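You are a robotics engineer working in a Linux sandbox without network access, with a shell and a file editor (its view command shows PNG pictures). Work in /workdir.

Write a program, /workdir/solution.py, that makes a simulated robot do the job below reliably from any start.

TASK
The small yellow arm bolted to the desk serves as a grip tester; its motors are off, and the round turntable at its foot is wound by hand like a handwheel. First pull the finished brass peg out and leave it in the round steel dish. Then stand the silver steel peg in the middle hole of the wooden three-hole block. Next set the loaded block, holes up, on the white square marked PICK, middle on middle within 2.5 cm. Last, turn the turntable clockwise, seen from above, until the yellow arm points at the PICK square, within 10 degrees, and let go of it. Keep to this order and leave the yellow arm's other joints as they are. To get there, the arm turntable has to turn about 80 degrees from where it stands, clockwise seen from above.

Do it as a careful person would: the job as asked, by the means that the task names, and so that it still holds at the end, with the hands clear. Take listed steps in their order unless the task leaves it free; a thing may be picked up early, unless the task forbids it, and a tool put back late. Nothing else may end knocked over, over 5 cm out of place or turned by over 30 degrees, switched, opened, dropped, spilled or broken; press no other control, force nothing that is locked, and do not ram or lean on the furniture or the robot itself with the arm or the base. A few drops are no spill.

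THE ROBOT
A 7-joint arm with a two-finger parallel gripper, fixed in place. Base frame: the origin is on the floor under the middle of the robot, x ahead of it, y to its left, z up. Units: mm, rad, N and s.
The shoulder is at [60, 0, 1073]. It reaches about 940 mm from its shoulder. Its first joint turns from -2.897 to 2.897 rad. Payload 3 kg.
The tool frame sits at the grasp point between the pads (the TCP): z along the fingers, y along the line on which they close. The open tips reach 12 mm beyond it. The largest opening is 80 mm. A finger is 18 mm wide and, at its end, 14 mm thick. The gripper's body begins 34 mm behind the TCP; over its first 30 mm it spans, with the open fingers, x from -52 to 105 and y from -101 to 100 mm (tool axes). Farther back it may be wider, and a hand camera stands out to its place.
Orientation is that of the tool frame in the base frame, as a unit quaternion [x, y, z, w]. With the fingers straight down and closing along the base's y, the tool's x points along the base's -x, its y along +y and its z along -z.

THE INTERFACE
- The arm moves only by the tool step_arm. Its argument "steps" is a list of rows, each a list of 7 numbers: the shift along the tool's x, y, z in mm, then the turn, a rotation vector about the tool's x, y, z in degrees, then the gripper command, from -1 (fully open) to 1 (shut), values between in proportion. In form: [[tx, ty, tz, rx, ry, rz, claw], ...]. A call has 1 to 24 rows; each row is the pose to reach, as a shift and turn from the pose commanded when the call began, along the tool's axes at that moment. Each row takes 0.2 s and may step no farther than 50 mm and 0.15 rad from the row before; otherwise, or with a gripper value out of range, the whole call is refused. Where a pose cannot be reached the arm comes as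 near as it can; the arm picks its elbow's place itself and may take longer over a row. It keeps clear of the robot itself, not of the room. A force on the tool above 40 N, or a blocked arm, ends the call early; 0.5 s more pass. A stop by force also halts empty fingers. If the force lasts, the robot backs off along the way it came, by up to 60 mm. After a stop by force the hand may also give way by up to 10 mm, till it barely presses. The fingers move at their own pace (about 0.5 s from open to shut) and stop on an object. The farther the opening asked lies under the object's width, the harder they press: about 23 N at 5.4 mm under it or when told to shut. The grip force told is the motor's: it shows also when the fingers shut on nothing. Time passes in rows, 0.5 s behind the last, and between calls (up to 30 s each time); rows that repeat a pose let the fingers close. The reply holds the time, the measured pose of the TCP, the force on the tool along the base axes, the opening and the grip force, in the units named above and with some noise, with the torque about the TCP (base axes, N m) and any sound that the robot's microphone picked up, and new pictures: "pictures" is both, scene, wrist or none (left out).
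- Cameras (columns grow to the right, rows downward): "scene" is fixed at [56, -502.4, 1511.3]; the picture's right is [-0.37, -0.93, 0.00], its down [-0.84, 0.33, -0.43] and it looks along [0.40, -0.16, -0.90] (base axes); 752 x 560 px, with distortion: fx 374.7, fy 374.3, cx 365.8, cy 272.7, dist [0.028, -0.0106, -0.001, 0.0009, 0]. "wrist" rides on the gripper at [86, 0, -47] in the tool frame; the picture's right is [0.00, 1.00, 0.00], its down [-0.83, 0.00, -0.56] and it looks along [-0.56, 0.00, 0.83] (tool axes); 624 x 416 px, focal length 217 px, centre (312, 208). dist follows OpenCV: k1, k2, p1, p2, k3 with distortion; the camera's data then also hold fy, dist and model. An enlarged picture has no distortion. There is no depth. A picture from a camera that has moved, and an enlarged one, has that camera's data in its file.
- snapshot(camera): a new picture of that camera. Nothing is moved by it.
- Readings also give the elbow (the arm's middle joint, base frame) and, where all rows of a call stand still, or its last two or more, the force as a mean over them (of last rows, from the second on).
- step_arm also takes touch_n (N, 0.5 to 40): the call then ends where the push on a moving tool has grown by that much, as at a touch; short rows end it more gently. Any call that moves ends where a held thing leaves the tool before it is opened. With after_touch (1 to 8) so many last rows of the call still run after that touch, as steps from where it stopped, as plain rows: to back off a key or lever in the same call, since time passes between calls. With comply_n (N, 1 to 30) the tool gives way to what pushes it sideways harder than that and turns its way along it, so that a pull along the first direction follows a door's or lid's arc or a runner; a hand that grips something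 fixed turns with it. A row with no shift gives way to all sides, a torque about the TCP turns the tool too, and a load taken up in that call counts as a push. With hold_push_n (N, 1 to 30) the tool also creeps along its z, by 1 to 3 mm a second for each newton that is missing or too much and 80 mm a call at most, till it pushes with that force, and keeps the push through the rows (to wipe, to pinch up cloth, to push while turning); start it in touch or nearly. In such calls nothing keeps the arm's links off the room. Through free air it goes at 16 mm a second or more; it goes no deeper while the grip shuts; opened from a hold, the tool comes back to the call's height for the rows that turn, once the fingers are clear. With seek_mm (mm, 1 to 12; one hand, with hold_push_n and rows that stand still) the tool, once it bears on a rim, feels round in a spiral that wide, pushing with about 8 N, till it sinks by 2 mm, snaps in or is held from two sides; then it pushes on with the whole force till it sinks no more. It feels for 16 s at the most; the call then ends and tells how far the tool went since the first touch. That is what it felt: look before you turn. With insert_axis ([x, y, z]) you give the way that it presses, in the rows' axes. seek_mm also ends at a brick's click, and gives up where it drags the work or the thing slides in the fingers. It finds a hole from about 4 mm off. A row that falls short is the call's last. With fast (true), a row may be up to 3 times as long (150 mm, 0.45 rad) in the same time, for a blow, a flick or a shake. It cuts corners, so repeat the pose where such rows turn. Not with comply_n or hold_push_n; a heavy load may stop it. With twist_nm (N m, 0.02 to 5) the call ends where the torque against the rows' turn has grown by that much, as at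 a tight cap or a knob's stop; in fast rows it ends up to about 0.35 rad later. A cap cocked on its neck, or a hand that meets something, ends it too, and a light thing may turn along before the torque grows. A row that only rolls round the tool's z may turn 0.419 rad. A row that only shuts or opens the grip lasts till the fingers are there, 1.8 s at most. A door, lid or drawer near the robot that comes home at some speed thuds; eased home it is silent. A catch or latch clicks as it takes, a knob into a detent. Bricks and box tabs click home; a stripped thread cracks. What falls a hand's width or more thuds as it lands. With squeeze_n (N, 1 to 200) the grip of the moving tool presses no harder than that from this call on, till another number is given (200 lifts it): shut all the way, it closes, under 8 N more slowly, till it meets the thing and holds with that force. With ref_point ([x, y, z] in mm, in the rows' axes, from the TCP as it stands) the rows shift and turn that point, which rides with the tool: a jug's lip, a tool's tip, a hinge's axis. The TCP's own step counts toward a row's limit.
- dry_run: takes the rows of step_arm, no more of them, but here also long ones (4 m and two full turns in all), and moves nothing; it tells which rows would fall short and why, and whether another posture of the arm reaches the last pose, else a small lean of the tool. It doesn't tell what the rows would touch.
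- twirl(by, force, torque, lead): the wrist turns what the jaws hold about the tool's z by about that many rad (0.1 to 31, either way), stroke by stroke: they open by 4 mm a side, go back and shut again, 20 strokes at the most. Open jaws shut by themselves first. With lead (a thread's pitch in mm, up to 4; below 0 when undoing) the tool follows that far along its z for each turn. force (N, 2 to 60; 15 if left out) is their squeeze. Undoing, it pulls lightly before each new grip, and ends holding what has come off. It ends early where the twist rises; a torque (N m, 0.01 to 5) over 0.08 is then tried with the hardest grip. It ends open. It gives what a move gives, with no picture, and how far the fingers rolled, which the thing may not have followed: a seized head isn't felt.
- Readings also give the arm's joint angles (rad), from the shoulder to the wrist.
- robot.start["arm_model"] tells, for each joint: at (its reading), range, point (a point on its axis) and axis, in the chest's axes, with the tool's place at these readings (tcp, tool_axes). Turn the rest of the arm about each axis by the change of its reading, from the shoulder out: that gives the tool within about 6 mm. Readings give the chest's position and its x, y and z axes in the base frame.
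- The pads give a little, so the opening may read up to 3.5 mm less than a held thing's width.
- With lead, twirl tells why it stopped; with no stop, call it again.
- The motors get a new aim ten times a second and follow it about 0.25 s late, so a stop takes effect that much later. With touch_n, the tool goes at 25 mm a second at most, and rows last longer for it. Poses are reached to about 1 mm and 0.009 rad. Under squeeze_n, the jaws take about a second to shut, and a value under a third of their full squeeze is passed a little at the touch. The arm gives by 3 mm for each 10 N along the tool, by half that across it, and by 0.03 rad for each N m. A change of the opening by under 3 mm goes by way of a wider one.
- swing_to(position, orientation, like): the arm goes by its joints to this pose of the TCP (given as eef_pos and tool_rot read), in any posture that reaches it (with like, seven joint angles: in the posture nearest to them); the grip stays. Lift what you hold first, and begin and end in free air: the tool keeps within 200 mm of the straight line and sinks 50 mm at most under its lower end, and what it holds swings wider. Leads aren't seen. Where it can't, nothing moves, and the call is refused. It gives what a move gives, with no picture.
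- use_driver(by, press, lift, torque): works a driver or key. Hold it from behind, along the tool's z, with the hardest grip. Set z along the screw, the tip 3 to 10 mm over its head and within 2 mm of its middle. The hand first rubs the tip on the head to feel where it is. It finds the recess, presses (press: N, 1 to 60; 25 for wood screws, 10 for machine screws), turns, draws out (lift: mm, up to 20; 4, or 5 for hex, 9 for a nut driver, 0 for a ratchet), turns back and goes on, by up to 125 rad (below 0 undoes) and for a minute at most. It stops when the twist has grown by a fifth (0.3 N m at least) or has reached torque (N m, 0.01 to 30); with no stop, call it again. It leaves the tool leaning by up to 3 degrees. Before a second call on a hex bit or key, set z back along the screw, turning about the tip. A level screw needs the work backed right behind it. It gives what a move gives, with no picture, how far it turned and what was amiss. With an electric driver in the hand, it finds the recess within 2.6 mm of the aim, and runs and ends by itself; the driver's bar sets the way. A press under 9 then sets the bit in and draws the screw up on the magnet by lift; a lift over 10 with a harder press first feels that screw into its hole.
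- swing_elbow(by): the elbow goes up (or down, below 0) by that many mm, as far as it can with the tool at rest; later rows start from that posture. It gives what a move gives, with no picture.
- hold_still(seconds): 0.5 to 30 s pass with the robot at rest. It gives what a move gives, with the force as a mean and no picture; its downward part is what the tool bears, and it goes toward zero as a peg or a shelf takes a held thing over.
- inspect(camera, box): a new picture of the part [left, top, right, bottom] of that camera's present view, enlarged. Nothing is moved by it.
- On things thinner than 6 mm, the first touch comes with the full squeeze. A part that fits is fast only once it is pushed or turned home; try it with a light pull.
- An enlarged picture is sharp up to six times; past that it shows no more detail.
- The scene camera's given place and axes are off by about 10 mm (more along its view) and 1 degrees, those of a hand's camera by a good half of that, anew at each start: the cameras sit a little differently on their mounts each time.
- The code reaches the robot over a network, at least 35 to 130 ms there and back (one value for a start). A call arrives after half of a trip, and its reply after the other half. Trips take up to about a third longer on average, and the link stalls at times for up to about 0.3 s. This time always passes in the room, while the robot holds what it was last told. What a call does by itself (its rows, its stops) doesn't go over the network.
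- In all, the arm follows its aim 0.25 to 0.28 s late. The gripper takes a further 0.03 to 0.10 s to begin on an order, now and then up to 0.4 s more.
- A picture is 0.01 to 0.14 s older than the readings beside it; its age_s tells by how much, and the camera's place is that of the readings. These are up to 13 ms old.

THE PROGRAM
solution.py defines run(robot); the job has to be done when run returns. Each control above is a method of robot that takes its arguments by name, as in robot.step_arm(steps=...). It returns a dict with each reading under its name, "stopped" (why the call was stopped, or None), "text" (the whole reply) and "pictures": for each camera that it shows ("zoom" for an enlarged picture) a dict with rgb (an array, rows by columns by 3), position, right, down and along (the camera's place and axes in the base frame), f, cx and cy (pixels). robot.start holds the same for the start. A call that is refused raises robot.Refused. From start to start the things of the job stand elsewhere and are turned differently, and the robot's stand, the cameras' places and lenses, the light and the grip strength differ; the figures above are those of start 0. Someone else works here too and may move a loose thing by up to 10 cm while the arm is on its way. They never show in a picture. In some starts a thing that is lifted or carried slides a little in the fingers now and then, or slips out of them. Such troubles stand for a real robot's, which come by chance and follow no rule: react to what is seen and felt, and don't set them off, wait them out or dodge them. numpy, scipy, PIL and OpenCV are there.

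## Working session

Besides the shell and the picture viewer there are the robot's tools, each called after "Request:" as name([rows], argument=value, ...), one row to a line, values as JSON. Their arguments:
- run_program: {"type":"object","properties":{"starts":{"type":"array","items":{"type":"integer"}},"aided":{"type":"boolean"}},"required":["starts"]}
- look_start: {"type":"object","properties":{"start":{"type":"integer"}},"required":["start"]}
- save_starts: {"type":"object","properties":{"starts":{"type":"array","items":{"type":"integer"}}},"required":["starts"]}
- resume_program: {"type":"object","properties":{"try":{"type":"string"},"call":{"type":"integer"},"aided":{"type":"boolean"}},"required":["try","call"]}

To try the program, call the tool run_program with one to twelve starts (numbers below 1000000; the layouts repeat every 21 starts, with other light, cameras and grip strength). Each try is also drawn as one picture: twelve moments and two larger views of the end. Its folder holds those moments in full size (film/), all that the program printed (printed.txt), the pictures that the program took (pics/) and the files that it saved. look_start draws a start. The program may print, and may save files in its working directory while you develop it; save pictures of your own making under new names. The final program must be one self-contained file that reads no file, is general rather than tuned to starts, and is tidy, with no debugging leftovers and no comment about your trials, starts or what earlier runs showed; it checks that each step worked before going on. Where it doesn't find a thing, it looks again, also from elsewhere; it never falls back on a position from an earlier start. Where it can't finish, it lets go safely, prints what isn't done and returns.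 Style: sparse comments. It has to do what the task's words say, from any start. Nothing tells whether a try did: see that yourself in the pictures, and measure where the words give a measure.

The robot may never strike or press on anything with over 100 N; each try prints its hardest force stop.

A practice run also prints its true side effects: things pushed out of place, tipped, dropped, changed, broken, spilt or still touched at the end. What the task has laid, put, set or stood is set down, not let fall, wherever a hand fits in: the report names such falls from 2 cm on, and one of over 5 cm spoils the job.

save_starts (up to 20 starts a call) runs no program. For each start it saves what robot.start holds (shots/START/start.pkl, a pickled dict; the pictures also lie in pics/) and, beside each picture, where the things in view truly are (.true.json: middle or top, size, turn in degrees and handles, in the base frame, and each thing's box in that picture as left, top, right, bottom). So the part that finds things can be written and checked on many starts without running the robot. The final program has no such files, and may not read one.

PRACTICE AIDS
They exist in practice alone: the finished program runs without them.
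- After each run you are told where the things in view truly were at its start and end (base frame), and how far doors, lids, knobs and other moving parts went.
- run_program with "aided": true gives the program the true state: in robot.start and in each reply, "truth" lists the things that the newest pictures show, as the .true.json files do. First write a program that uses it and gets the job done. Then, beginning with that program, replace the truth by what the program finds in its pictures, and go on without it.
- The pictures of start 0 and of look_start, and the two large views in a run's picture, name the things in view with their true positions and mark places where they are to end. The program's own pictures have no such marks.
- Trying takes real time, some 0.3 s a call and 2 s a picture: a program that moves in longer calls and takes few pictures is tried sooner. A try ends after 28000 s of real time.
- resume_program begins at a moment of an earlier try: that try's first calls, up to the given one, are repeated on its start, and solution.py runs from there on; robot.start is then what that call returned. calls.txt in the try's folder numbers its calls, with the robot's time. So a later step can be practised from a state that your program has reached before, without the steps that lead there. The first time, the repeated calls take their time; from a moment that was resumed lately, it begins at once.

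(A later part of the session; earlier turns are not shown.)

```bash
cd /workdir && sed -n 1,420p solution.py
```

```text
"""Brass peg into the dish, steel peg into the block, block onto PICK, yellow arm turned to PICK."""
import copy
import itertools

import cv2
import numpy as np
from scipy import ndimage
from scipy.optimize import least_squares
from scipy.spatial.transform import Rotation

DEG = np.pi / 180
UP = np.array([0.0, 0.0, 1.0])
SHOULDER = np.array([60.0, 0.0, 1073.0])

# Sizes in mm.
UPPER_ARM, FOREARM, WRIST, FLANGE = 327.0, 393.0, 88.0, 207.0
DESK = 760.0
PEG = np.array([14.0, 14.0, 60.0])
BLOCK = np.array([150.0, 50.0, 26.0])
HOLE, HOLE_PITCH, HOLE_DEPTH = 16.0, 50.0, 20.0
BLOCK_TOP = DESK + BLOCK[2]
DISH_RADIUS, DISH_RIM, DISH_FLOOR = 59.0, DESK + 34, DESK + 11
KNOB_RADIUS, KNOB_TOP = 21.0, DESK + 83
STICKER = 60.0


class Retry(Exception):
    """The step in hand did not work; look again and start it over."""


class GiveUp(Exception):
    """The job cannot be finished."""


# ---------------------------------------------------------------- geometry

def turn(vector):
    return Rotation.from_rotvec(vector).as_matrix()


def turn_of(matrix):
    return Rotation.from_matrix(matrix).as_rotvec()


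def rz(angle):
    c, s = np.cos(angle), np.sin(angle)
    return np.array([[c, -s, 0], [s, c, 0], [0, 0, 1]])


def wrap(angle, period=2 * np.pi):
    return (angle + period / 2) % period - period / 2


def azimuth(vector):
    return np.arctan2(vector[1], vector[0])


def at(point, z):
    return np.array([point[0], point[1], z], float)


def apart(a, b):
    return np.hypot(a[0] - b[0], a[1] - b[1])


def tool(heading, lean=0.0):
    """Fingers down, the camera looking toward `heading`, the fingers leaning that way by `lean`."""
    return rz(heading) @ turn([0, -lean, 0]) @ np.diag([-1.0, 1.0, -1.0])


def tilt_and_heading(p, R):
    """Splits an orientation; the heading is unwrapped into the range of the last joint."""
    axis = np.cross(-UP, R[:, 2])
    sine = np.linalg.norm(axis)
    tilt = axis * np.arctan2(sine, -R[2, 2]) / max(sine, 1e-9)
    middle = azimuth(p - FLANGE * R[:, 2] - SHOULDER) + 45 * DEG
    return tilt, middle + wrap(azimuth(-(turn(-tilt) @ R)[:, 0]) - middle)


def blend(a, b, shares):
    (tilt_a, head_a), (tilt_b, head_b) = tilt_and_heading(*a), tilt_and_heading(*b)
    return [(a[0] + s * (b[0] - a[0]), turn(tilt_a + s * (tilt_b - tilt_a)) @ tool(head_a + s * (head_b - head_a)))
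            for s in shares]


def between(a, b, step, turn_step=0.13):
    """Evenly spaced poses after pose a, up to pose b."""
    turns = [R for _, R in blend(a, b, np.linspace(0, 1, 7))]
    swing = 6 * max(np.linalg.norm(turn_of(first.T @ second)) for first, second in zip(turns, turns[1:]))
    count = int(np.ceil(max(np.linalg.norm(b[0] - a[0]) / step, swing / turn_step, 1)))
    return blend(a, b, np.arange(1, count + 1) / count)


def chain(poses, step, turn_step=0.13):
    return [pose for a, b in zip(poses, poses[1:]) for pose in between(a, b, step, turn_step)]


def raised(pose, by):
    return pose[0] + by * UP, pose[1]


def same(a, b):
    return np.linalg.norm(a[0] - b[0]) < 1 and np.abs(a[1] - b[1]).max() < 0.005


def within_reach(p, R):
    flange = p - FLANGE * R[:, 2] - SHOULDER
    outward = flange - R[:, 2] * (flange @ R[:, 2])
    stretch = np.linalg.norm(flange - WRIST * outward / np.linalg.norm(outward))
    twist = tilt_and_heading(p, R)[1] - azimuth(flange)
    return 225 < stretch < 706 and -108 * DEG < twist < 198 * DEG


def strain(p, R):
    """Grows as the wrist gets straight, where the arm is apt to swing its elbow round."""
    flange = p - FLANGE * R[:, 2] - SHOULDER
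    left = rz(azimuth(flange))[:, 1]
    wrist = flange - WRIST * np.cross(R[:, 2], left)
    stretch = np.linalg.norm(wrist)
    dip = np.arccos(np.clip((stretch ** 2 + FOREARM ** 2 - UPPER_ARM ** 2) / (2 * FOREARM * stretch), -1, 1))
    forearm = turn((dip + 0.21) * left) @ wrist / stretch
    bend = np.arctan2(R[:, 2] @ np.cross(left, forearm), R[:, 2] @ forearm) + abs(R[:, 2] @ left)
    return 50 * max(0, 0.45 - bend)


def swing_between(a, b):
    return abs(tilt_and_heading(*a)[1] - tilt_and_heading(*b)[1])


class Box:
    def __init__(self, centre, size, R=np.eye(3)):
        self.centre, self.half, self.R = np.array(centre, float), np.array(size, float) / 2, R

    def distance(self, points):
        q = np.abs((points - self.centre) @ self.R) - self.half
        return np.linalg.norm(np.maximum(q, 0), axis=-1) + np.minimum(q.max(-1), 0)

    def corners(self):
        return np.array(list(itertools.product((-1, 1), repeat=3))) * self.half @ self.R.T + self.centre

    def surface(self, spacing=6.0):
        axes = [np.linspace(-h, h, int(2 * h / spacing) + 2) for h in self.half]
        grid = np.stack(np.meshgrid(*axes), -1).reshape(-1, 3)
        return grid[(np.abs(grid) >= self.half - 1e-6).any(1)] @ self.R.T + self.centre

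    def foot(self):
        return self.corners()[:, 2].min()

    def top(self):
        return self.corners()[:, 2].max()

    def grown(self, margin):
        return Box(self.centre, 2 * (self.half + margin), self.R)

    def placed(self, p, R):
        return Box(p + R @ self.centre, 2 * self.half, R @ self.R)

    def seen_from(self, p, R):
        return Box((self.centre - p) @ R, 2 * self.half, R.T @ self.R)


def ring(centre, radius, z, count=60):
    angles = np.arange(count) * 2 * np.pi / count
    return np.c_[centre[0] + radius * np.cos(angles), centre[1] + radius * np.sin(angles), np.full(count, z)]


HAND = [Box([0, 0, -49], [44, 202, 30]), Box([0, 0, -82], [64, 204, 36]), Box([-36, 0, -64], [32, 36, 52]),
        Box([94, 0, -58], [28, 28, 28], turn([0, -34 * DEG, 0])),
        Box([60, 0, -80], [76, 12, 14], turn([0, -30 * DEG, 0])),
        Box([0, 0, -130], [90, 180, 60]), Box([0, 0, -225], [110, 110, 130])]


def fingers(opening):
    return [box for side in (-1, 1) for box in (Box([0, side * (opening / 2 + 7), 1], [18, 14, 22]),
                                                Box([0, side * (opening / 2 + 16), -22], [20, 22, 24]))]


def clearance(pose, boxes, points, floor=True):
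    """Least distance from boxes that ride on the tool to the points and to the desk."""
    p, R = pose
    near = (points[np.linalg.norm(points - p + 60 * R[:, 2], axis=1) < 240] - p) @ R
    gaps = [box.distance(near).min() for box in boxes if len(near)]
    if floor:
        gaps += [p[2] + R[2] @ box.centre - np.abs(R[2] @ box.R) @ box.half - DESK for box in boxes]
    return min(gaps, default=np.inf)


# ---------------------------------------------------------------- motion

class Arm:
    def __init__(self, robot):
        self.robot = robot
        self.read(robot.start)
        self.aim = self.pose
        self.claw = -1.0 if self.width > 75 else 1.0

    def read(self, reply):
        self.p = np.array(reply["eef_pos"], float)
        self.R = Rotation.from_quat(reply["tool_rot"]).as_matrix()
        self.pose = (self.p, self.R)
        self.width, self.joints = reply["grip_width"], reply["joint angles"]
        self.force = np.array(reply["contact_force"], float)
        self.stopped, self.resting = reply["stopped"], False

    def rows(self, poses):
        (p0, R0), rows, last = self.aim, [], np.zeros(3)
        for p, R in poses:
            short = turn_of(R0.T @ R)
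            long = short * (1 - 2 * np.pi / max(np.linalg.norm(short), 1e-9))
            last = short if np.linalg.norm(short - last) <= np.linalg.norm(long - last) else long
            rows.append([float(v) for v in (*((p - p0) @ R0), *last / DEG, self.claw)])
        return rows

    def step(self, poses, **options):
        """Runs the poses; False if the arm was stopped on the way."""
        for first in range(0, len(poses), 20):
            part = poses[first:first + 20]
            self.read(self.robot.step_arm(steps=self.rows(part), **options))
            self.aim = self.pose if self.stopped else part[-1]
            if self.stopped:
                return False
        return True

    def go(self, *poses, step=45.0, turn_step=0.13):
        """A move through free air."""
        if not self.step(chain([self.aim, *poses], step, turn_step)):
            raise Retry(f"a move was stopped: {self.stopped}")
        p, R = self.aim
        if np.linalg.norm(self.p - p) > 8:
            self.aim = self.pose
            raise Retry("the arm fell short of a pose")
        self.aim = ((p + self.p) / 2, turn(turn_of(self.R @ R.T) / 2) @ R)

    def rest(self):
        self.resting = self.resting or self.step([self.aim])

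    def offset(self, pose):
        """The aim that brings the measured pose to `pose`."""
        return self.aim[0] + pose[0] - self.p, pose[1] @ self.R.T @ self.aim[1]

    def settle(self, pose, tolerance=0.4, tries=4):
        for attempt in range(tries):
            if apart(self.p, pose[0]) < tolerance and abs(self.p[2] - pose[0][2]) < 2:
                break
            aim = self.offset(pose)
            if attempt > 0:
                aim = self.aim[0] + 0.6 * (aim[0] - self.aim[0]), self.aim[1]
            self.step(between(self.aim, aim, 10))

    def feel(self, shift, force, step=3.0):
        """Moves by `shift` or until a touch; True on a touch."""
        return not self.step(between(self.aim, (self.aim[0] + shift, self.aim[1]), step), touch_n=force)

    def set_opening(self, opening):
        """Takes effect with the next move."""
        self.claw = float(np.clip(1 - opening / 40, -1, 1))

    def grip(self, opening):
        self.set_opening(opening)
        self.step([self.aim] * 4)

    def can_follow(self, *poses):
        path = chain([self.aim, *poses], 150, 0.6)
        reply = self.robot.dry_run(steps=self.rows(path[-24:]))
        return "would fall short: row" not in reply["text"]

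    def plain(self):
        """Whether the elbow is up and neither the shoulder nor the wrist is turned over."""
        return abs(self.joints[2]) < 1.1 and abs(self.joints[4]) < 1.4 and self.joints[5] > 0.1

    def swing(self, pose):
        """Goes to the pose by the joints, into the plain elbow-up posture."""
        bearing = azimuth(pose[0] - SHOULDER)
        like = [bearing, 0.0, 0.0, 2.0, 0.0, 1.2, bearing - tilt_and_heading(*pose)[1]]
        try:
            self.read(self.robot.swing_to(position=pose[0].tolist(), like=[float(q) for q in like],
                                          orientation=Rotation.from_matrix(pose[1]).as_quat().tolist()))
            self.aim = self.pose
        except self.robot.Refused:
            self.go(pose)


# ---------------------------------------------------------------- pictures

CAMERA, CAMERA_TILT = np.array([86.0, 0.0, -47.0]), 34.2 * DEG
CAMERA_AXES = rz(-np.pi / 2) @ turn([0, CAMERA_TILT, 0])

# Hues as log(red / green) and log(green / blue) after white balance, and their spreads.
HUES = {"desk": (0.43, 0.35, 0.11, 0.15), "grey": (0.04, 0.0, 0.12, 0.11), "wood": (0.2, 0.33, 0.075, 0.12),
        "brass": (0.27, 0.78, 0.16, 0.2), "yellow": (0.3, 1.45, 0.2, 0.45), "red": (1.35, -0.05, 0.35, 0.25)}


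def looking_at(point, heading, distance, slant):
    """The tool pose whose camera looks at the point, `slant` off the vertical."""
    R = tool(heading, slant - CAMERA_TILT)
    return point - R @ (CAMERA + distance * CAMERA_AXES[2]), R


class Lens:
    """What is learnt about the hand camera: how it sits on its mount, and how it shows the desk."""

    def __init__(self):
        self.mount, self.offset, self.offsets = np.zeros(6), np.zeros(6), []
        self.desk = np.log([180.0, 115.0, 80.0])

    def balance(self, views):
        logs = np.vstack([view.logs.reshape(-1, 3) for view in views])
        red, blue = logs[:, 0] - logs[:, 1], logs[:, 1] - logs[:, 2]
        orange = (red > 0.22) & (red < 0.85) & (blue > 0.12) & (blue < 0.75) & (logs[:, 0] > 4) & (logs[:, 0] < 5.53)
        if orange.mean() > 0.02:
            self.desk = np.median(logs[orange, 1]) + np.array([np.median(red[orange]), 0, -np.median(blue[orange])])
        for view in views:
            view.maps.clear()


class View:
    """A picture of the hand camera, taken with the tool at `pose`."""

    def __init__(self, picture, lens, pose):
        self.lens, self.pose, self.maps = lens, pose, {}
        self.logs = np.log(np.asarray(picture["rgb"], np.float32) + 4)
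        self.open = np.ones(self.logs.shape[:2], np.float32)
        self.f, self.middle = picture["f"], np.array([picture["cx"], picture["cy"]]) - 0.5
        self.position = np.array(picture["position"], float)
        self.axes = np.array([picture[key] for key in ("right", "down", "along")], float)
        lens.offsets.append(np.r_[self.position - pose[0] - pose[1] @ CAMERA,
                                  turn_of(self.axes.T @ CAMERA_AXES @ pose[1].T)])

    def cover(self, boxes):
        """The pixels that these boxes fill."""
        mask = np.zeros(self.open.shape, np.uint8)
        position, axes = self.place()
        for box in boxes:
            points = box.corners() if ((box.corners() - position) @ axes[2]).min() > 5 else box.surface()
            points = points[(points - position) @ axes[2] > 5]
            if len(points):
                pixels = 8 * self.project(points).clip(-9999, 9999)
                cv2.fillConvexPoly(mask, cv2.convexHull(pixels.astype(np.int32)), 1, shift=3)
        return mask > 0

    def without(self, boxes, margin=0.0):
        """The same picture less what these boxes hide."""
        view = copy.copy(self)
        view.open = self.open * ~self.cover([box.grown(margin) for box in boxes])
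        return view

    def place(self):
        offset, mount = self.lens.offset, self.lens.mount
        axes = self.axes @ turn(offset[3:])
        return self.position - offset[:3] + mount[:3] @ axes, turn(mount[3:]) @ axes

    def project(self, points):
        position, axes = self.place()
        q = (points - position) @ axes.T
        return self.middle + self.f * q[..., :2] / np.maximum(q[..., 2:], 1.0)

    def map(self, kind):
        """How well each pixel answers to a kind of surface, from 0 to 1."""
        if kind not in self.maps:
            logs = self.logs - self.lens.desk
            if kind.startswith("not "):
                fits = 1 - self.map(kind[4:])
            elif kind == "steel":
                fits = self.map("grey") * np.clip(3 * logs[..., 1] + 2.2, 0, 1)
            elif kind == "white":
                fits = self.map("grey") * np.clip(4 * logs[..., 1], 0, 1)
            else:
                red, blue, red_spread, blue_spread = HUES[kind]
                off = (((logs[..., 0] - logs[..., 1] + HUES["desk"][0] - red) / red_spread) ** 2 +
                       ((logs[..., 1] - logs[..., 2] + HUES["desk"][1] - blue) / blue_spread) ** 2)
                fits = 1 / (1 + (off / 2) ** 3)
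            self.maps[kind] = fits.astype(np.float32)
        return self.maps[kind]


def sample(image, pixels):
    flat = np.clip(pixels, -9, 9999).reshape(-1, 2).astype(np.float32)
    rows = np.resize(flat, (len(flat) // 1024 + 1, 1024, 2))
    values = cv2.remap(image, rows, None, cv2.INTER_LINEAR).reshape(-1, *image.shape[2:])
    return values[:len(flat)].reshape(pixels.shape[:-1] + image.shape[2:])


def answers(view, kind, places, offsets):
    """For each place and each offset from it, the answer to `kind` and whether the picture shows that point."""
    position, axes = view.place()
    places, offsets = np.float32((places - position) @ axes.T), np.float32(offsets @ axes.T)
    x, y, z = (places[:, None, k] + offsets[:, k] for k in range(3))
    scale = np.float32(view.f) / np.maximum(z, 1)
    pixels = [(v * scale + np.float32(middle)).clip(-9, 9999) for v, middle in zip((x, y), view.middle)]
    shown = cv2.remap(view.open, *pixels, cv2.INTER_LINEAR) > 0.99
    return shown * cv2.remap(view.map(kind), *pixels, cv2.INTER_LINEAR), shown


def share(views, kind, cells):
    """For each cell of a grid, the summed answers to `kind` and the number of views that show it."""
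    return np.sum([answers(view, kind, cells[:, 0], cells[0] - cells[0, 0]) for view in views], axis=0)


def grid(centre, half_x, half_y, spacing, z=0.0):
    x, y = (np.linspace(-h, h, int(round(2 * h / spacing)) + 1) for h in (half_x, half_y))
    return np.stack(np.meshgrid(x + centre[0], y + centre[1], [z]), -1)[:, :, 0]


def patch(half_x, half_y, spacing, z):
    return grid((0, 0), half_x, half_y, spacing, z).reshape(-1, 3)


def frame(half_x, half_y, spacing, z):
    points = patch(half_x, half_y, spacing, z)
    return points[(np.abs(points[:, :2]) > [half_x - 0.1, half_y - 0.1]).any(1)]


def likeness(views, looks, places, yaw):
    """How well a thing's coloured parts, given as (kind, points), fit at these places, and how well they show."""
    total = weight = np.zeros(len(places))
    for view in views:
        sight = view.position - places - looks[0][1].mean(0)
        score, shown = 1.0, np.clip(5 * sight[:, 2] / np.linalg.norm(sight, axis=1) - 1.4, 0, 1)
        for kind, points in looks:
            fits, seen = (part.mean(1) for part in answers(view, kind, places, points @ rz(yaw).T))
```

```bash
cd /workdir && sed -n 420,1000p solution.py
```

```text
            fits, seen = (part.mean(1) for part in answers(view, kind, places, points @ rz(yaw).T))
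            score, shown = score * fits / np.maximum(seen, 1e-6), np.minimum(shown, seen)
        total, weight = total + score * shown ** 2, weight + shown ** 2
    return total / np.maximum(weight, 0.6 * min(len(views), 2)), weight


def search(views, looks, centre, span, spacing, yaws=(0.0,), count=1, within=None):
    """The likeliest places on the level of `centre`, as (score, place, yaw)."""
    kind, points = looks[0]
    places = grid(centre, span, span, spacing, centre[2])
    keep = within.distance(places) < 0 if within else np.ones(places.shape[:2], bool)
    if keep.sum() > 400:
        total, seen = share(views, kind, places + points[:, 2].mean() * UP)
        width = np.ptp(points[:, :2], axis=0).min()
        keep &= ndimage.gaussian_filter(total / np.maximum(seen, 1), width / spacing / 3) > 0.25
    places = places[keep][::keep.sum() // 30000 + 1]
    if not len(places):
        return []
    if len(places) > 1000:
        trial = np.max([likeness(views, looks, places, yaw)[0] for yaw in yaws[::len(yaws) // 4 + 1]], axis=0)
        places = places[np.argsort(-trial)[:1000]]
    scores = np.array([likeness(views, looks, places, yaw)[0] for yaw in yaws])
    found = []
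    while len(found) < count and scores.max() > 0.03:
        i, j = np.unravel_index(scores.argmax(), scores.shape)
        found.append((scores[i, j], places[j], yaws[i]))
        scores[:, np.linalg.norm(places - places[j], axis=1) < max(np.ptp(points[:, :2], axis=0).max() / 2, 25)] = 0
    return found


def desk_outline(views, centre):
    """A box round the part of the desk that the pictures show."""
    cells = grid(centre, 700, 700, 5, DESK)
    total, seen = share(views, "desk", cells)
    bare = ndimage.binary_opening(ndimage.binary_closing(total > 0.45 * seen, iterations=2), iterations=3)
    labels, count = ndimage.label(bare)
    if not count:
        return Box(at(centre, DESK), [1400, 1400, 400])
    largest = cells[labels == np.argmax(np.bincount(labels[bare]))]
    middle, size, angle = cv2.minAreaRect(largest[:, :2].astype(np.float32))
    return Box(at(middle, DESK), [size[0] + 20, size[1] + 20, 400], rz(angle * DEG))


def outline(corners, normal=UP, other=None, counts=(3, 8)):
    """Short pieces of edge along a path, each as its ends and the normals of the faces that meet in it."""
    pieces = []
    for a, b in zip(corners, corners[1:]):
        length = np.linalg.norm(b - a)
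        trim = min(1.5 / length, 0.1)
        marks = a + np.linspace(trim, 1 - trim, int(np.clip(length / 12, *counts)) + 1)[:, None] * (b - a)
        pieces += [[start, end, normal, normal if other is None else other] for start, end in zip(marks, marks[1:])]
    return np.array(pieces)


def square(centre, side):
    return outline(centre + side / 2 * np.array([[1, 1, 0], [-1, 1, 0], [-1, -1, 0], [1, -1, 0], [1, 1, 0]]))


def box_edges(size):
    axes, pieces = np.eye(3), []
    for k, i, j in itertools.product(range(3), (-1, 1), (-1, 1)):
        first, second = i * axes[k - 1], j * axes[k - 2]
        pieces.append(outline([(first + second + s * axes[k]) * size / 2 for s in (-1, 1)], first, second))
    return np.vstack(pieces)


def trace(view, edges, pose, reach):
    """Looks across each visible piece of edge for the sharpest step, `reach` mm to both sides."""
    p, R = pose
    ends = edges[:, :2] @ R.T + p
    sight = view.place()[0] - ends.mean(1)
    distance = np.linalg.norm(sight, axis=1)
    a, b = view.project(ends).transpose(1, 0, 2)
    length = np.linalg.norm(b - a, axis=1)
    across = (b - a)[:, ::-1] * [1, -1] / np.maximum(length, 1e-6)[:, None]
    scale = view.f / -(sight @ view.place()[1][2]).clip(None, -1)
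    half = int(np.clip(np.median(scale) * reach, 2, 60)) + 2
    steps = np.arange(-half, half + 0.1, 0.5)
    along = a[:, None] + np.linspace(0, 1, 9)[:, None] * (b - a)[:, None]
    pixels = along[:, None] + steps[:, None, None] * across[:, None, None]
    facing = np.einsum("nkd,nd->nk", edges[:, 2:] @ R.T, sight).max(1) > 0.04 * distance
    shown = facing & (length > 1.5) & (sample(view.open, pixels[:, ::len(steps) // 2]).min((1, 2)) > 0.99)
    profile = sample(view.logs, pixels[shown]).mean(2)
    slope = np.linalg.norm(ndimage.gaussian_filter1d(profile, 2.0, axis=1, order=1, mode="nearest"), axis=2) * 2
    peak = (slope[:, 1:-1] >= slope[:, :-2]) & (slope[:, 1:-1] >= slope[:, 2:])
    best = (peak * np.sqrt(slope[:, 1:-1]) * np.exp(-(steps[1:-1] / half) ** 2)).argmax(1) + 1
    left, top, right = (slope[np.arange(len(best)), best + k] for k in (-1, 0, 1))
    shift = steps[best] + 0.25 * np.clip((right - left) / np.maximum(2 * top - left - right, 1e-9), -1, 1)
    across = across[shown]
    return dict(view=view, middle=edges[shown, :2].mean(1), across=across, weight=np.clip(top / 0.025 - 0.3, 0, 1),
                level=((a + b)[shown] / 2 * across).sum(1) + shift, unit=np.maximum(0.4 * scale[shown], 0.7))


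def off_trace(t, pose):
    """How far the edges lie from their traces when the thing is at this pose."""
    p, R = pose
    return ((t["view"].project(t["middle"] @ R.T + p) * t["across"]).sum(1) - t["level"]) / t["unit"]


def fit(views, edges, pose, freedom, reaches, tolerance=1.7):
    """Draws a thing's edges onto the pictures. `freedom` is how far it may shift and turn in its own axes.

    Returns the pose and the share of the visible edges that the pictures bear out."""
    freedom = np.array(freedom, float)
    free = freedom > 0

    def moved(values):
        change = np.zeros(6)
        change[free] = values * freedom[free]
        return pose[0] + pose[1] @ change[:3], pose[1] @ turn(change[3:])

    def misses(values):
        now = moved(values)
        return np.concatenate([off_trace(t, now) for t in traces])

    values = np.zeros(free.sum())
    for reach in reaches:
        traces = [trace(view, edges, moved(values), reach) for view in views]
        weight = np.concatenate([t["weight"] for t in traces])
        if len(weight) < 6:
            return pose, 0.0
        values = least_squares(lambda v: np.r_[weight * np.arcsinh(misses(v) * 3 / reach), v], values,
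                               loss="cauchy", f_scale=1.5, max_nfev=25).x
    return moved(values), float(np.mean(weight / (1 + (misses(values) / tolerance) ** 4)))


def borne_out(view, edges, pose):
    """The share of these edges that the picture shows at this very pose; a half if they are out of sight."""
    t = trace(view, edges, pose, 1.2)
    miss = off_trace(t, pose)
    return np.mean(t["weight"] / (1 + (miss / 1.2) ** 4)) if len(miss) else 0.5


def read_word(view, pose, words=("PICK", "DROP")):
    """Which word stands at one of the sticker's four sides."""
    best = (0.45, None)
    for quarter in range(4):
        strip = grid((0, -22), 24, 6.5, 0.25)[::-1] @ (pose[1] @ rz(quarter * np.pi / 2)).T + pose[0]
        grey = sample(view.logs, view.project(strip))[..., 1]
        ink = (ndimage.grey_closing(grey, 21) - grey > 0.45).astype(np.uint8)
        if cv2.morphologyEx(ink, cv2.MORPH_OPEN, np.ones((3, 3))).mean() < 0.05:
            continue
        for word in words:
            written = cv2.putText(np.zeros((100, 300), np.uint8), word, (10, 80), cv2.FONT_HERSHEY_SIMPLEX, 2.5, 1, 9)
            small = []
            for image in (ink, written):
                x, y, w, h = cv2.boundingRect(cv2.morphologyEx(image, cv2.MORPH_OPEN, np.ones((3, 3))))
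                crop = image[y:y + h + 1, x:x + w + 1].astype(np.float32)
                small.append(cv2.GaussianBlur(cv2.resize(crop, (64, 20)), (0, 0), 1.5))
            best = max(best, (cv2.matchTemplate(*small, cv2.TM_CCOEFF_NORMED)[0, 0], word), key=lambda pair: pair[0])
    return best[1]


class Sighting:
    """Where a sticker's corners lie in one picture, in the order that they have at `yaw`."""

    def __init__(self, view, sticker, yaw):
        quarters = round((yaw - azimuth(sticker.R[:, 0])) / (np.pi / 2))
        self.view, self.sticker = view, Box(sticker.centre, 2 * sticker.half, sticker.R @ rz(quarters * np.pi / 2))
        self.pixels = view.project(patch(STICKER / 2, STICKER / 2, STICKER, 0) @ self.sticker.R.T + sticker.centre)
        self.scale = np.sqrt(200 * np.linalg.norm(sticker.centre - view.position)) / view.f


def calibrate(lens, sightings):
    """Sets the camera's mount so that all pictures of one sticker agree. Returns its middle and the miss in mm."""
    corners = patch(STICKER / 2, STICKER / 2, STICKER, 0)
    start = sightings[0].sticker
    lens.offset = np.median(lens.offsets, axis=0)

    def misses(values):
        lens.mount = values[:6] * [1, 1, 1, DEG, DEG, DEG]
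        points = at(values[6:], DESK + 0.2) + values[9] * corners @ rz(values[8]).T
        off = [(s.view.project(points) - s.pixels).ravel() * s.scale for s in sightings]
        return np.r_[np.concatenate(off), 0.15 * values[:6] / [6, 6, 6, 0.7, 0.7, 0.7], 60 * (values[9] - 1)]

    values = least_squares(misses, np.r_[np.zeros(6), start.centre[:2], azimuth(start.R[:, 0]), 1]).x
    values = least_squares(misses, values, loss="soft_l1", f_scale=0.3).x
    miss = float(np.sqrt(np.mean(misses(values)[:-7] ** 2)))
    return Box(at(values[6:], DESK), 2 * start.half, rz(values[8])), miss


# ---------------------------------------------------------------- things

class Model:
    """What a thing looks like. `looks` is given about its middle with z up; `attitude` lays the thing that way."""

    def __init__(self, size, looks, edges, period, attitude=np.eye(3), freedom=(8, 8, 0, 0, 0, 0.2)):
        self.size, self.looks, self.edges, self.attitude = np.array(size, float), looks, edges, attitude
        self.period, self.height, self.freedom = period, np.abs(attitude[2]) @ self.size, freedom
        reach = np.hypot(*self.size[:2]) / 2
        self.yaws = np.arange(0, period, min(4.0 / reach, 15 * DEG)) if period else np.zeros(1)

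    def search(self, views, centre, floor, span, count=1, within=None):
        spacing = np.clip(self.size[:2].min() / 12, 2.5, 4)
        return [Thing(self, place, yaw, score) for score, place, yaw in
                search(views, self.looks, at(centre, floor + self.height / 2), span, spacing, self.yaws, count, within)]


class Thing(Box):
    def __init__(self, model, place, yaw, score=1.0):
        super().__init__(place, model.size, rz(yaw) @ model.attitude)
        self.model, self.yaw, self.score = model, yaw, score

    def likeness(self, *views):
        return [value[0] for value in likeness(views, self.model.looks, self.centre[None], self.yaw)]

    def refined(self, views, reaches=(2.5, 2, 1.2)):
        """From a rough place to an exact one. The score tells how well the edges are borne out."""
        model, best = self.model, Thing(self.model, self.centre, self.yaw, 0.0)
        yaws = self.yaw + np.arange(-3, 4) * model.yaws[1] / 2 if model.period else model.yaws
        twists = (0, -0.2, 0.2) if model in UPRIGHT.values() else (0,)
        starts = [(place, yaw + twist) for score, place, yaw in search(views, model.looks, self.centre, 8, 1, yaws)
                  for twist in twists if score > 0.15]
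        for place, yaw in starts + [(self.centre, self.yaw)]:
            (p, R), support = fit(views, model.edges, (place, rz(yaw) @ model.attitude), model.freedom, reaches)
            if support > best.score + 0.02:
                best = Thing(model, p, azimuth(R @ model.attitude[0]), support)
                best.R = R
        return best


def disc(radius, z):
    return np.vstack([ring((0, 0), radius * k / 3, z, 6 * k) for k in (1, 2, 3)])


def circle(radius, z):
    points = ring((0, 0), radius, z, 48)
    return outline(np.vstack([points, points[:1]]), counts=(1, 1))


PEG_EDGES = box_edges(PEG - 0.4)
PEG_PARTS = [PEG_EDGES[np.trunc(PEG_EDGES[:, :2, 2].mean(1) / 29) == end] for end in (-1, 0, 1)]


def peg_looks(metal, length, height):
    return [(metal, patch(length / 2 - 2, PEG[0] / 2 - 2, 5, height / 2)),
            ("not " + metal, frame(length / 2 + 4, PEG[0] / 2 + 4, 6, height / 2))]


def standing_peg(metal):
    return Model(PEG, peg_looks(metal, PEG[0], PEG[2]), PEG_EDGES[PEG_EDGES[:, :2, 2].min(1) > -15], np.pi / 2)


def fallen_peg(metal, slope):
    looks = [(kind, points @ turn([0, slope, 0])) for kind, points in peg_looks(metal, PEG[2], PEG[0])]
    period, freedom = (2 * np.pi, (4, 8, 8, 0.2, 0.15, 0.25)) if slope else (np.pi, (0, 8, 8, 0.2, 0, 0))
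    return Model(PEG, looks, PEG_EDGES, period, turn([0, np.pi / 2 - slope, 0]), freedom)


HOLES = np.array([[k * HOLE_PITCH, 0, BLOCK[2] / 2] for k in (0, -1, 1)])
PLATE = np.array([150.0, 150.0, 8.0])
METALS = ("brass", "steel")
UPRIGHT = {metal: standing_peg(metal) for metal in METALS}
LYING = {metal: fallen_peg(metal, 0) for metal in METALS}
LEANING = {metal: [fallen_peg(metal, slope * DEG) for slope in (16, 33, 52)] for metal in METALS}
MODELS = {
    "sticker": Model([STICKER, STICKER, 0], [("white", np.vstack([frame(27.5, 27.5, 9, 0), patch(5, 5, 10, 0)])),
                                             ("not white", frame(32.5, 32.5, 9, 0))],
                     square(np.zeros(3), STICKER), np.pi / 2, freedom=(10, 10, 20, 0.1, 0.1, 0.2)),
    "block": Model(BLOCK, [("wood", np.vstack([frame(72, 22, 12, 13), patch(25, 10, 50, 13)])),
                           ("not wood", frame(80, 30, 12, 13)),
                           ("not wood", np.vstack([hole + patch(3, 3, 6, 0) for hole in HOLES]))],
                   np.vstack([box_edges(BLOCK - 0.6)] + [square(hole, HOLE) for hole in HOLES]), np.pi),
    "dish": Model([2 * DISH_RADIUS, 2 * DISH_RADIUS, DISH_RIM - DESK],
                  [("steel", disc(54, 17)), ("not steel", ring((0, 0), 64, 17, 30))], circle(DISH_RADIUS, 17), 0),
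    "stop button": Model([76, 76, 56], [("red", disc(16, 55)), ("not red", ring((0, 0), 27, 55, 12)),
                                        ("not desk", frame(31, 31, 8, 28))], None, np.pi / 2),
    "foot plate": Model(PLATE, [("yellow", patch(20, 20, 10, 90)), ("steel", frame(70, 70, 14, 4)),
                                ("desk", frame(81, 81, 16, 4)), ("not desk", disc(45, 4))],
                        box_edges(PLATE), np.pi / 2),
}


def link(a, b, width, height):
    """A link of the yellow arm between two joints, given as (forward, up)."""
    a, b = np.array([a[0], 0, a[1]], float), np.array([b[0], 0, b[1]], float)
    return Box((a + b) / 2, [np.linalg.norm(b - a) + height * 0.7, width, height], turn([0, -azimuth((b - a)[::2]), 0]))


LINKS = [Box([0, 0, 862], [62, 72, 68]), link((0, 875), (86, 998), 62, 42), link((86, 998), (216, 998), 54, 36)]
CLAW = Box([218, 0, 945], [40, 75, 84])
SIDE_PLATES = [Box(box.centre + [0, side * (box.half[1] - 2), 0], [2 * box.half[0] - 6, 4, 2 * box.half[2] - 6], box.R)
               for box in LINKS for side in (-1, 1)]


def arm_heading(views, axis):
    """Where the yellow arm points, and the share of its side plates that the pictures show in yellow."""
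    def agreement(heading):
        plates = [box.placed(at(axis, 0), rz(heading)) for box in SIDE_PLATES]
        masks = [view.cover(plates) & (view.open > 0) for view in views]
        yellow = sum(view.map("yellow")[mask].sum() for view, mask in zip(views, masks))
        area = sum(mask.sum() for mask in masks)
        return yellow - 0.3 * area, yellow / max(area, 1)

    heading = max(np.arange(0, 360, 4) * DEG, key=agreement)
    heading = max(heading + np.arange(-4, 4.1, 0.5) * DEG, key=agreement)
    return heading, agreement(heading)[1]


def rims_before_fingers(block):
    """The parts of a held block's long upper edges that neither the fingers nor the peg hide."""
    rims = np.vstack([outline((BLOCK - 0.6) / 2 * [[-1, side, 1], [1, side, 1]], counts=(36, 36)) for side in (-1, 1)])
    return [rims[rims[:, 0] @ block.R[0] + block.centre[0] > 16]]


def blemish(view, peg):
    """The sharpest step along the middle of the peg's side, which is smooth if the peg is really there."""
    sight = (view.place()[0] - peg.centre) @ peg.R
    line = np.c_[np.full(35, np.sign(sight[0]) * PEG[0] / 2), np.zeros(35), np.linspace(-26, 26, 35)]
    pixels = view.project((line[:, None] + patch(0, 2, 1, 0)) @ peg.R.T + peg.centre)
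    shades = sample(view.logs, pixels).mean(1)[sample(view.open, pixels).min(1) > 0.99]
    return np.linalg.norm(shades[2:] - shades[:-2], axis=1).max(initial=0) if abs(sight[0]) > 20 else 0.0


def in_hand(view, held, parts):
    """How well the picture bears out the likeliest seat of a held box on the tool, and that seat."""
    p, R = view.pose
    parts = [edges @ held.R.T for edges in parts]
    down = R.T @ -UP * [1, 0, 1]
    lengthwise = held.R[:, 2] * np.sign(held.R[:, 2] @ held.centre)

    def trial(way, slide, pivot, play, reaches, doubt):
        swung = R @ turn([0, pivot, 0])
        freedom = (play, 0.7, play, 0.004, 0.04 * bool(pivot), 0)
        start = p + swung @ (held.centre + slide * way), swung
        pose, support = fit([view], np.vstack(parts), start, freedom, reaches, 1.2)
        seat = Box(pose[0], 2 * held.half, pose[1] @ held.R).seen_from(p, R)
        off_the_pads = seat.distance(np.array([0, 0, 9])) > 7
        doubt += 0.01 * np.linalg.norm(np.cross(seat.centre - held.centre, way)) + off_the_pads
        if len(parts) > 1:
            doubt += np.clip(blemish(view, seat.placed(p, R)) - 0.2, 0, 0.25)
        return 0.3 * support + 0.7 * np.mean([borne_out(view, edges, pose) for edges in parts]) - doubt, seat

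    trials = [trial(down, 0, 0, 0.6, (2, 1.2), 0)]
    if trials[0][0] < 0.88:
        trials += [trial(down, slide, 0, 1.5, (2.5, 1.2), 0.04) for slide in (-3, 1.5, *range(3, 34, 3))]
    if max(support for support, _ in trials) < 0.8 and lengthwise @ down < 0.98:
        trials += [trial(lengthwise, slide, 0, 1.5, (2.5, 1.2), 0.08) for slide in range(3, 28, 3)]
    if max(support for support, _ in trials) < 0.8:
        trials += [trial(down, slide, side * pivot, 3, (3.5, 2, 1.2), 0.1 + 0.6 * pivot) for slide in (0, 6, 12, 18, 24)
                   for pivot in (0.05, 0.16, 0.28, 0.42, 0.6) for side in (-1, 1)]
    return max(trials, key=lambda found: found[0])


def by_its_foot(view, peg):
    """A held upright peg, shifted sideways to where the picture shows its lower end."""
    p, R = view.pose
    edges = PEG_EDGES @ peg.R.T
    lower = edges[edges[:, :2].mean(1) @ R[2] < -5]
    (centre, _), support = fit([view], lower, (p + R @ peg.centre, R), (2, 1, 0, 0, 0, 0), (2, 1.2))
    return Box((centre - p) @ R, PEG, peg.R) if support > 0.6 else peg


# ---------------------------------------------------------------- the bench

# Views of the PICK square: heading from the robot's own, distance, slant.
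WIDE_VIEWS = ((0, 470, 28), (-80, 450, 30), (90, 440, 30))
NEAR_VIEWS = ((180, 180, 30), (90, 180, 30), (0, 180, 30))
RISES = (0, 10, 20, 35, 50, 70, 100, 140, 200, 280)
DETOURS = (0, -70, 70, -140, 140, -220, 220)
LOOSE = ("block", "dish", "brass", "steel")
NAMES = {"brass": "brass peg", "steel": "steel peg", "block": "block", "dish": "dish"}


class Eye:
    def __init__(self, robot, arm):
        self.robot, self.arm, self.lens = robot, arm, Lens()
        self.wide = View(robot.start["pictures"]["wrist"], self.lens, arm.pose)
        self.blur = 6.0

    def snapshot(self):
        self.arm.rest()
        self.wide = View(self.robot.snapshot(camera="wrist")["pictures"]["wrist"], self.lens, self.arm.pose)
        return self.wide

    def zoom(self, *boxes):
        self.arm.rest()
        corners = [box.grown(14).seen_from(*self.arm.pose).placed(*self.wide.pose).corners() for box in boxes]
        size = np.array(self.wide.open.shape[::-1])
        pixels = self.wide.project(np.vstack(corners)).clip(0, size)
        half = size / 2 * np.clip((np.ptp(pixels, axis=0) / size).max(), 1 / 6, 1)
        middle = ((pixels.min(0) + pixels.max(0)) / 2).clip(half, size - half)
        reply = self.robot.inspect(camera="wrist", box=[int(round(v)) for v in (*(middle - half), *(middle + half))])
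        return View(reply["pictures"]["zoom"], self.lens, self.arm.pose)


def crowding(gap):
    return 4 * max(0, 14 - gap) + 20 * max(0, 4 - gap)


def distinct(things):
    kept = []
    for thing in things:
        if all(apart(thing.centre, other.centre) > 7 for other in kept):
            kept.append(thing)
    return kept


def overlook(bearing):
    return at(SHOULDER + rz(bearing) @ [470, 0, 0], 1130), tool(bearing, -10 * DEG)


class Bench:
    """Where things are on the desk, and how the hand gets about among them."""

    def __init__(self, robot):
        self.arm = Arm(robot)
        self.eye = Eye(robot, self.arm)
        self.things, self.guesses, self.strayed = {}, {}, {}
        self.clutter = self.doubtful = np.zeros((0, 3))
        self.holding = self.held = self.pick = self.desk = self.heading = None
        self.ready, self.surveys, self.failures = False, 0, []

    # Room

    def load(self):
        return [self.held] if self.holding else []

    def yellow_arm(self):
        foot = at(self.things["foot plate"].centre, 0), rz(self.heading)
        return [box.placed(*foot) for box in LINKS + [CLAW]]

    def outlines(self):
        boxes = [thing for name, thing in self.things.items() if name != self.holding]
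        if "stop button" in self.things:
            boxes.append(Box(at(self.things["stop button"].centre, KNOB_TOP - 14), [42, 42, 28]))
        return boxes

    def obstacles(self, *skip):
        points = [self.clutter]
        for name, thing in self.things.items():
            if name in skip or self.carried(name):
                continue
            if name == "dish":
                points += [ring(thing.centre, DISH_RADIUS - 6 * k, DISH_RIM - 14 * k) for k in range(3)]
            elif name == "stop button":
                points += [thing.surface()] + [ring(thing.centre, radius, KNOB_TOP - drop, 24) for radius, drop in
                                               ((7, 0), (KNOB_RADIUS, 0), (KNOB_RADIUS, 14))]
            else:
                points.append(thing.surface(10 if name == "foot plate" else 6))
        if self.heading is not None:
            points += [box.grown(5).surface(12) for box in self.yellow_arm()]
            points += [ring(self.things["foot plate"].centre, 56, DESK + z) for z in (20, 36, 52, 66)]
        return np.vstack(points)

    def hole_of(self, name):
        """Which hole a peg stands in; 0 is the middle one."""
        peg, block = self.things.get(name), self.things.get("block")
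        if peg is None or block is None or peg.model is not UPRIGHT.get(name):
            return None
        return next((k for k, hole in enumerate(HOLES) if apart(block.centre + block.R @ hole, peg.centre) < 12), None)

    def in_dish(self, name):
        peg, dish = self.things.get(name), self.things.get("dish")
        if name not in METALS or peg is None or dish is None:
            return False
        return apart(peg.centre, dish.centre) < DISH_RADIUS - 12

    def carried(self, name):
        return name == self.holding or (self.holding == "block" and self.hole_of(name) is not None)

    def fallen(self, name):
        return name in METALS and name in self.things and self.things[name].model is not UPRIGHT[name]

    def route(self, goal):
        """The lowest way to a pose that keeps the hand and its load off everything."""
        start, points = self.arm.aim, self.obstacles()
        boxes = HAND + fingers(self.arm.width) + fingers(40 * (1 - self.arm.claw)) * (not self.holding) + self.load()
        sag = [Box(box.centre - 12 * goal[1][2], 2 * box.half, box.R) for box in self.load()]
        middle = blend(start, goal, [0.5])[0]
        side = np.cross(UP, goal[0] - start[0]) / max(apart(goal[0], start[0]), 1e-6)
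        ways = sorted(itertools.product(RISES, DETOURS), key=lambda way: way[0] + 0.2 * abs(way[1]))
        ends = [clearance(pose, boxes, points) - 1 for pose in (start, goal)]
        if ends[1] < 2:
            return None
        for margin in (10 if self.holding else 20, 6, 2):
            for rise, detour in ways:
                z = max(start[0][2], goal[0][2]) + rise
                via = [(at(p, z), R) for p, R in (start, (middle[0] + detour * side, middle[1]), goal)]
                across = chain(via, 20, 0.15)
                if margin > 2 and not all(within_reach(*pose) for pose in across[:-1]):
                    continue
                if all(clearance(pose, boxes + sag, points) >= margin for pose in via + across) and all(
                        clearance(pose, boxes, points) >= min(margin, least)
                        for least, end, top in zip(ends, (start, goal), via[::2]) for pose in between(end, top, 20)):
                    return [pose for pose, last in zip(via + [goal], [start] + via) if not same(pose, last)]
        return None

    def cost(self, option):
        cost, pose = option[:2]
        failed = sum(np.linalg.norm(pose[0] - p) < 8 and np.linalg.norm(turn_of(pose[1].T @ R)) < 0.15
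                     for p, R in self.failures)
        return cost + 3 * swing_between(self.arm.pose, pose) + strain(*pose) + 25 * failed

    def choose(self, options, hover=0.0):
        """The cheapest of the (cost, pose, ...) options that the arm can get to from `hover` above."""
        for option in sorted(options, key=self.cost)[:12]:
            way = self.route(raised(option[1], hover))
            if way is not None and self.arm.can_follow(*way, option[1]):
                return option
        raise Retry("no way to get there")

    def travel(self, goal):
        way = self.route(goal)
        if way is None:
            raise Retry("no way to get there")
        self.arm.go(*way, goal, step=30 if self.holding else 45)

    # Looking

    def past_hand(self, view):
        boxes = fingers(self.arm.width) + HAND[:1] + self.load()
        return view.without([box.placed(*view.pose) for box in boxes], self.eye.blur)

    def sticker_in(self, guess):
        view = self.past_hand(self.eye.zoom(guess.grown(12)))
        found = MODELS["sticker"].search([view], guess.centre, DESK, 24)
        return view, (found or [guess])[0].refined([view])

    def find_pick(self):
        arm, first = self.arm, azimuth(self.arm.p - SHOULDER)
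        arm.set_opening(80)
        arm.swing(overlook(first))
        views, bearing, tried = [], first, []
        while len(tried) < 9:
            self.circle_to(overlook(bearing))
            tried.append(bearing)
            views.append(self.past_hand(self.eye.snapshot()))
            self.eye.lens.balance(views)
            for guess in MODELS["sticker"].search(views[-1:], arm.p, DESK, 700, 4):
                view, sticker = self.sticker_in(guess)
                if sticker.score > 0.6 and read_word(view, (sticker.centre, sticker.R)) == "PICK":
                    return sticker
            toward = azimuth(desk_outline(views, arm.p).centre - SHOULDER)
            bearing = min((b for b in np.arange(-150, 151, 10) * DEG if min(abs(b - t) for t in tried) > 28 * DEG),
                          key=lambda b: abs(b - toward), default=first)
        raise GiveUp("the PICK square cannot be found")

    def circle_to(self, pose):
        bearings = np.linspace(azimuth(self.arm.p - SHOULDER), azimuth(pose[0] - SHOULDER), 6)[1:-1]
        far = abs(bearings[-1] - bearings[0]) > 0.3
        self.arm.go(*[overlook(bearing) for bearing in bearings if far], pose)

    def view_of_pick(self, heading, distance, slant):
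        return looking_at(self.pick.centre, azimuth(self.pick.centre - SHOULDER) + heading * DEG, distance, slant * DEG)

    def begin(self):
        """Finds the PICK square, sets the camera right by it and takes stock of the desk."""
        self.things, self.desk, self.heading = {}, None, None
        self.pick, sightings, views = self.find_pick(), [], []

        def sight():
            yaw = azimuth(self.pick.R[:, 0])
            view, sticker = self.sticker_in(Thing(MODELS["sticker"], at(self.pick.centre, DESK), yaw))
            if sticker.score > 0.6:
                sightings.append(Sighting(view, sticker, yaw))
                self.pick, miss = calibrate(self.eye.lens, sightings)
                if miss > 0.6 and len(sightings) > 2:
                    sightings.pop()
                    self.pick = calibrate(self.eye.lens, sightings)[0]

        self.circle_to(self.view_of_pick(*WIDE_VIEWS[0]))
        for viewpoint in WIDE_VIEWS:
            self.arm.go(self.view_of_pick(*viewpoint))
            views.append(self.eye.snapshot())
            sight()
        self.eye.lens.balance(views)
        self.take_stock(views)
        for viewpoint in NEAR_VIEWS:
            if self.visit(self.view_of_pick(*viewpoint)):
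                sight()
        self.eye.blur, self.things, self.heading = 2.5, {}, None
        self.take_stock(views)
        self.ready, self.doubtful = True, self.clutter

    def visit(self, pose):
        if not within_reach(*pose) or clearance(pose, HAND + fingers(80) + self.load(), self.obstacles()) <= 10:
            return False
        way = self.route(pose)
        if not way or not self.arm.can_follow(*way):
            return False
```

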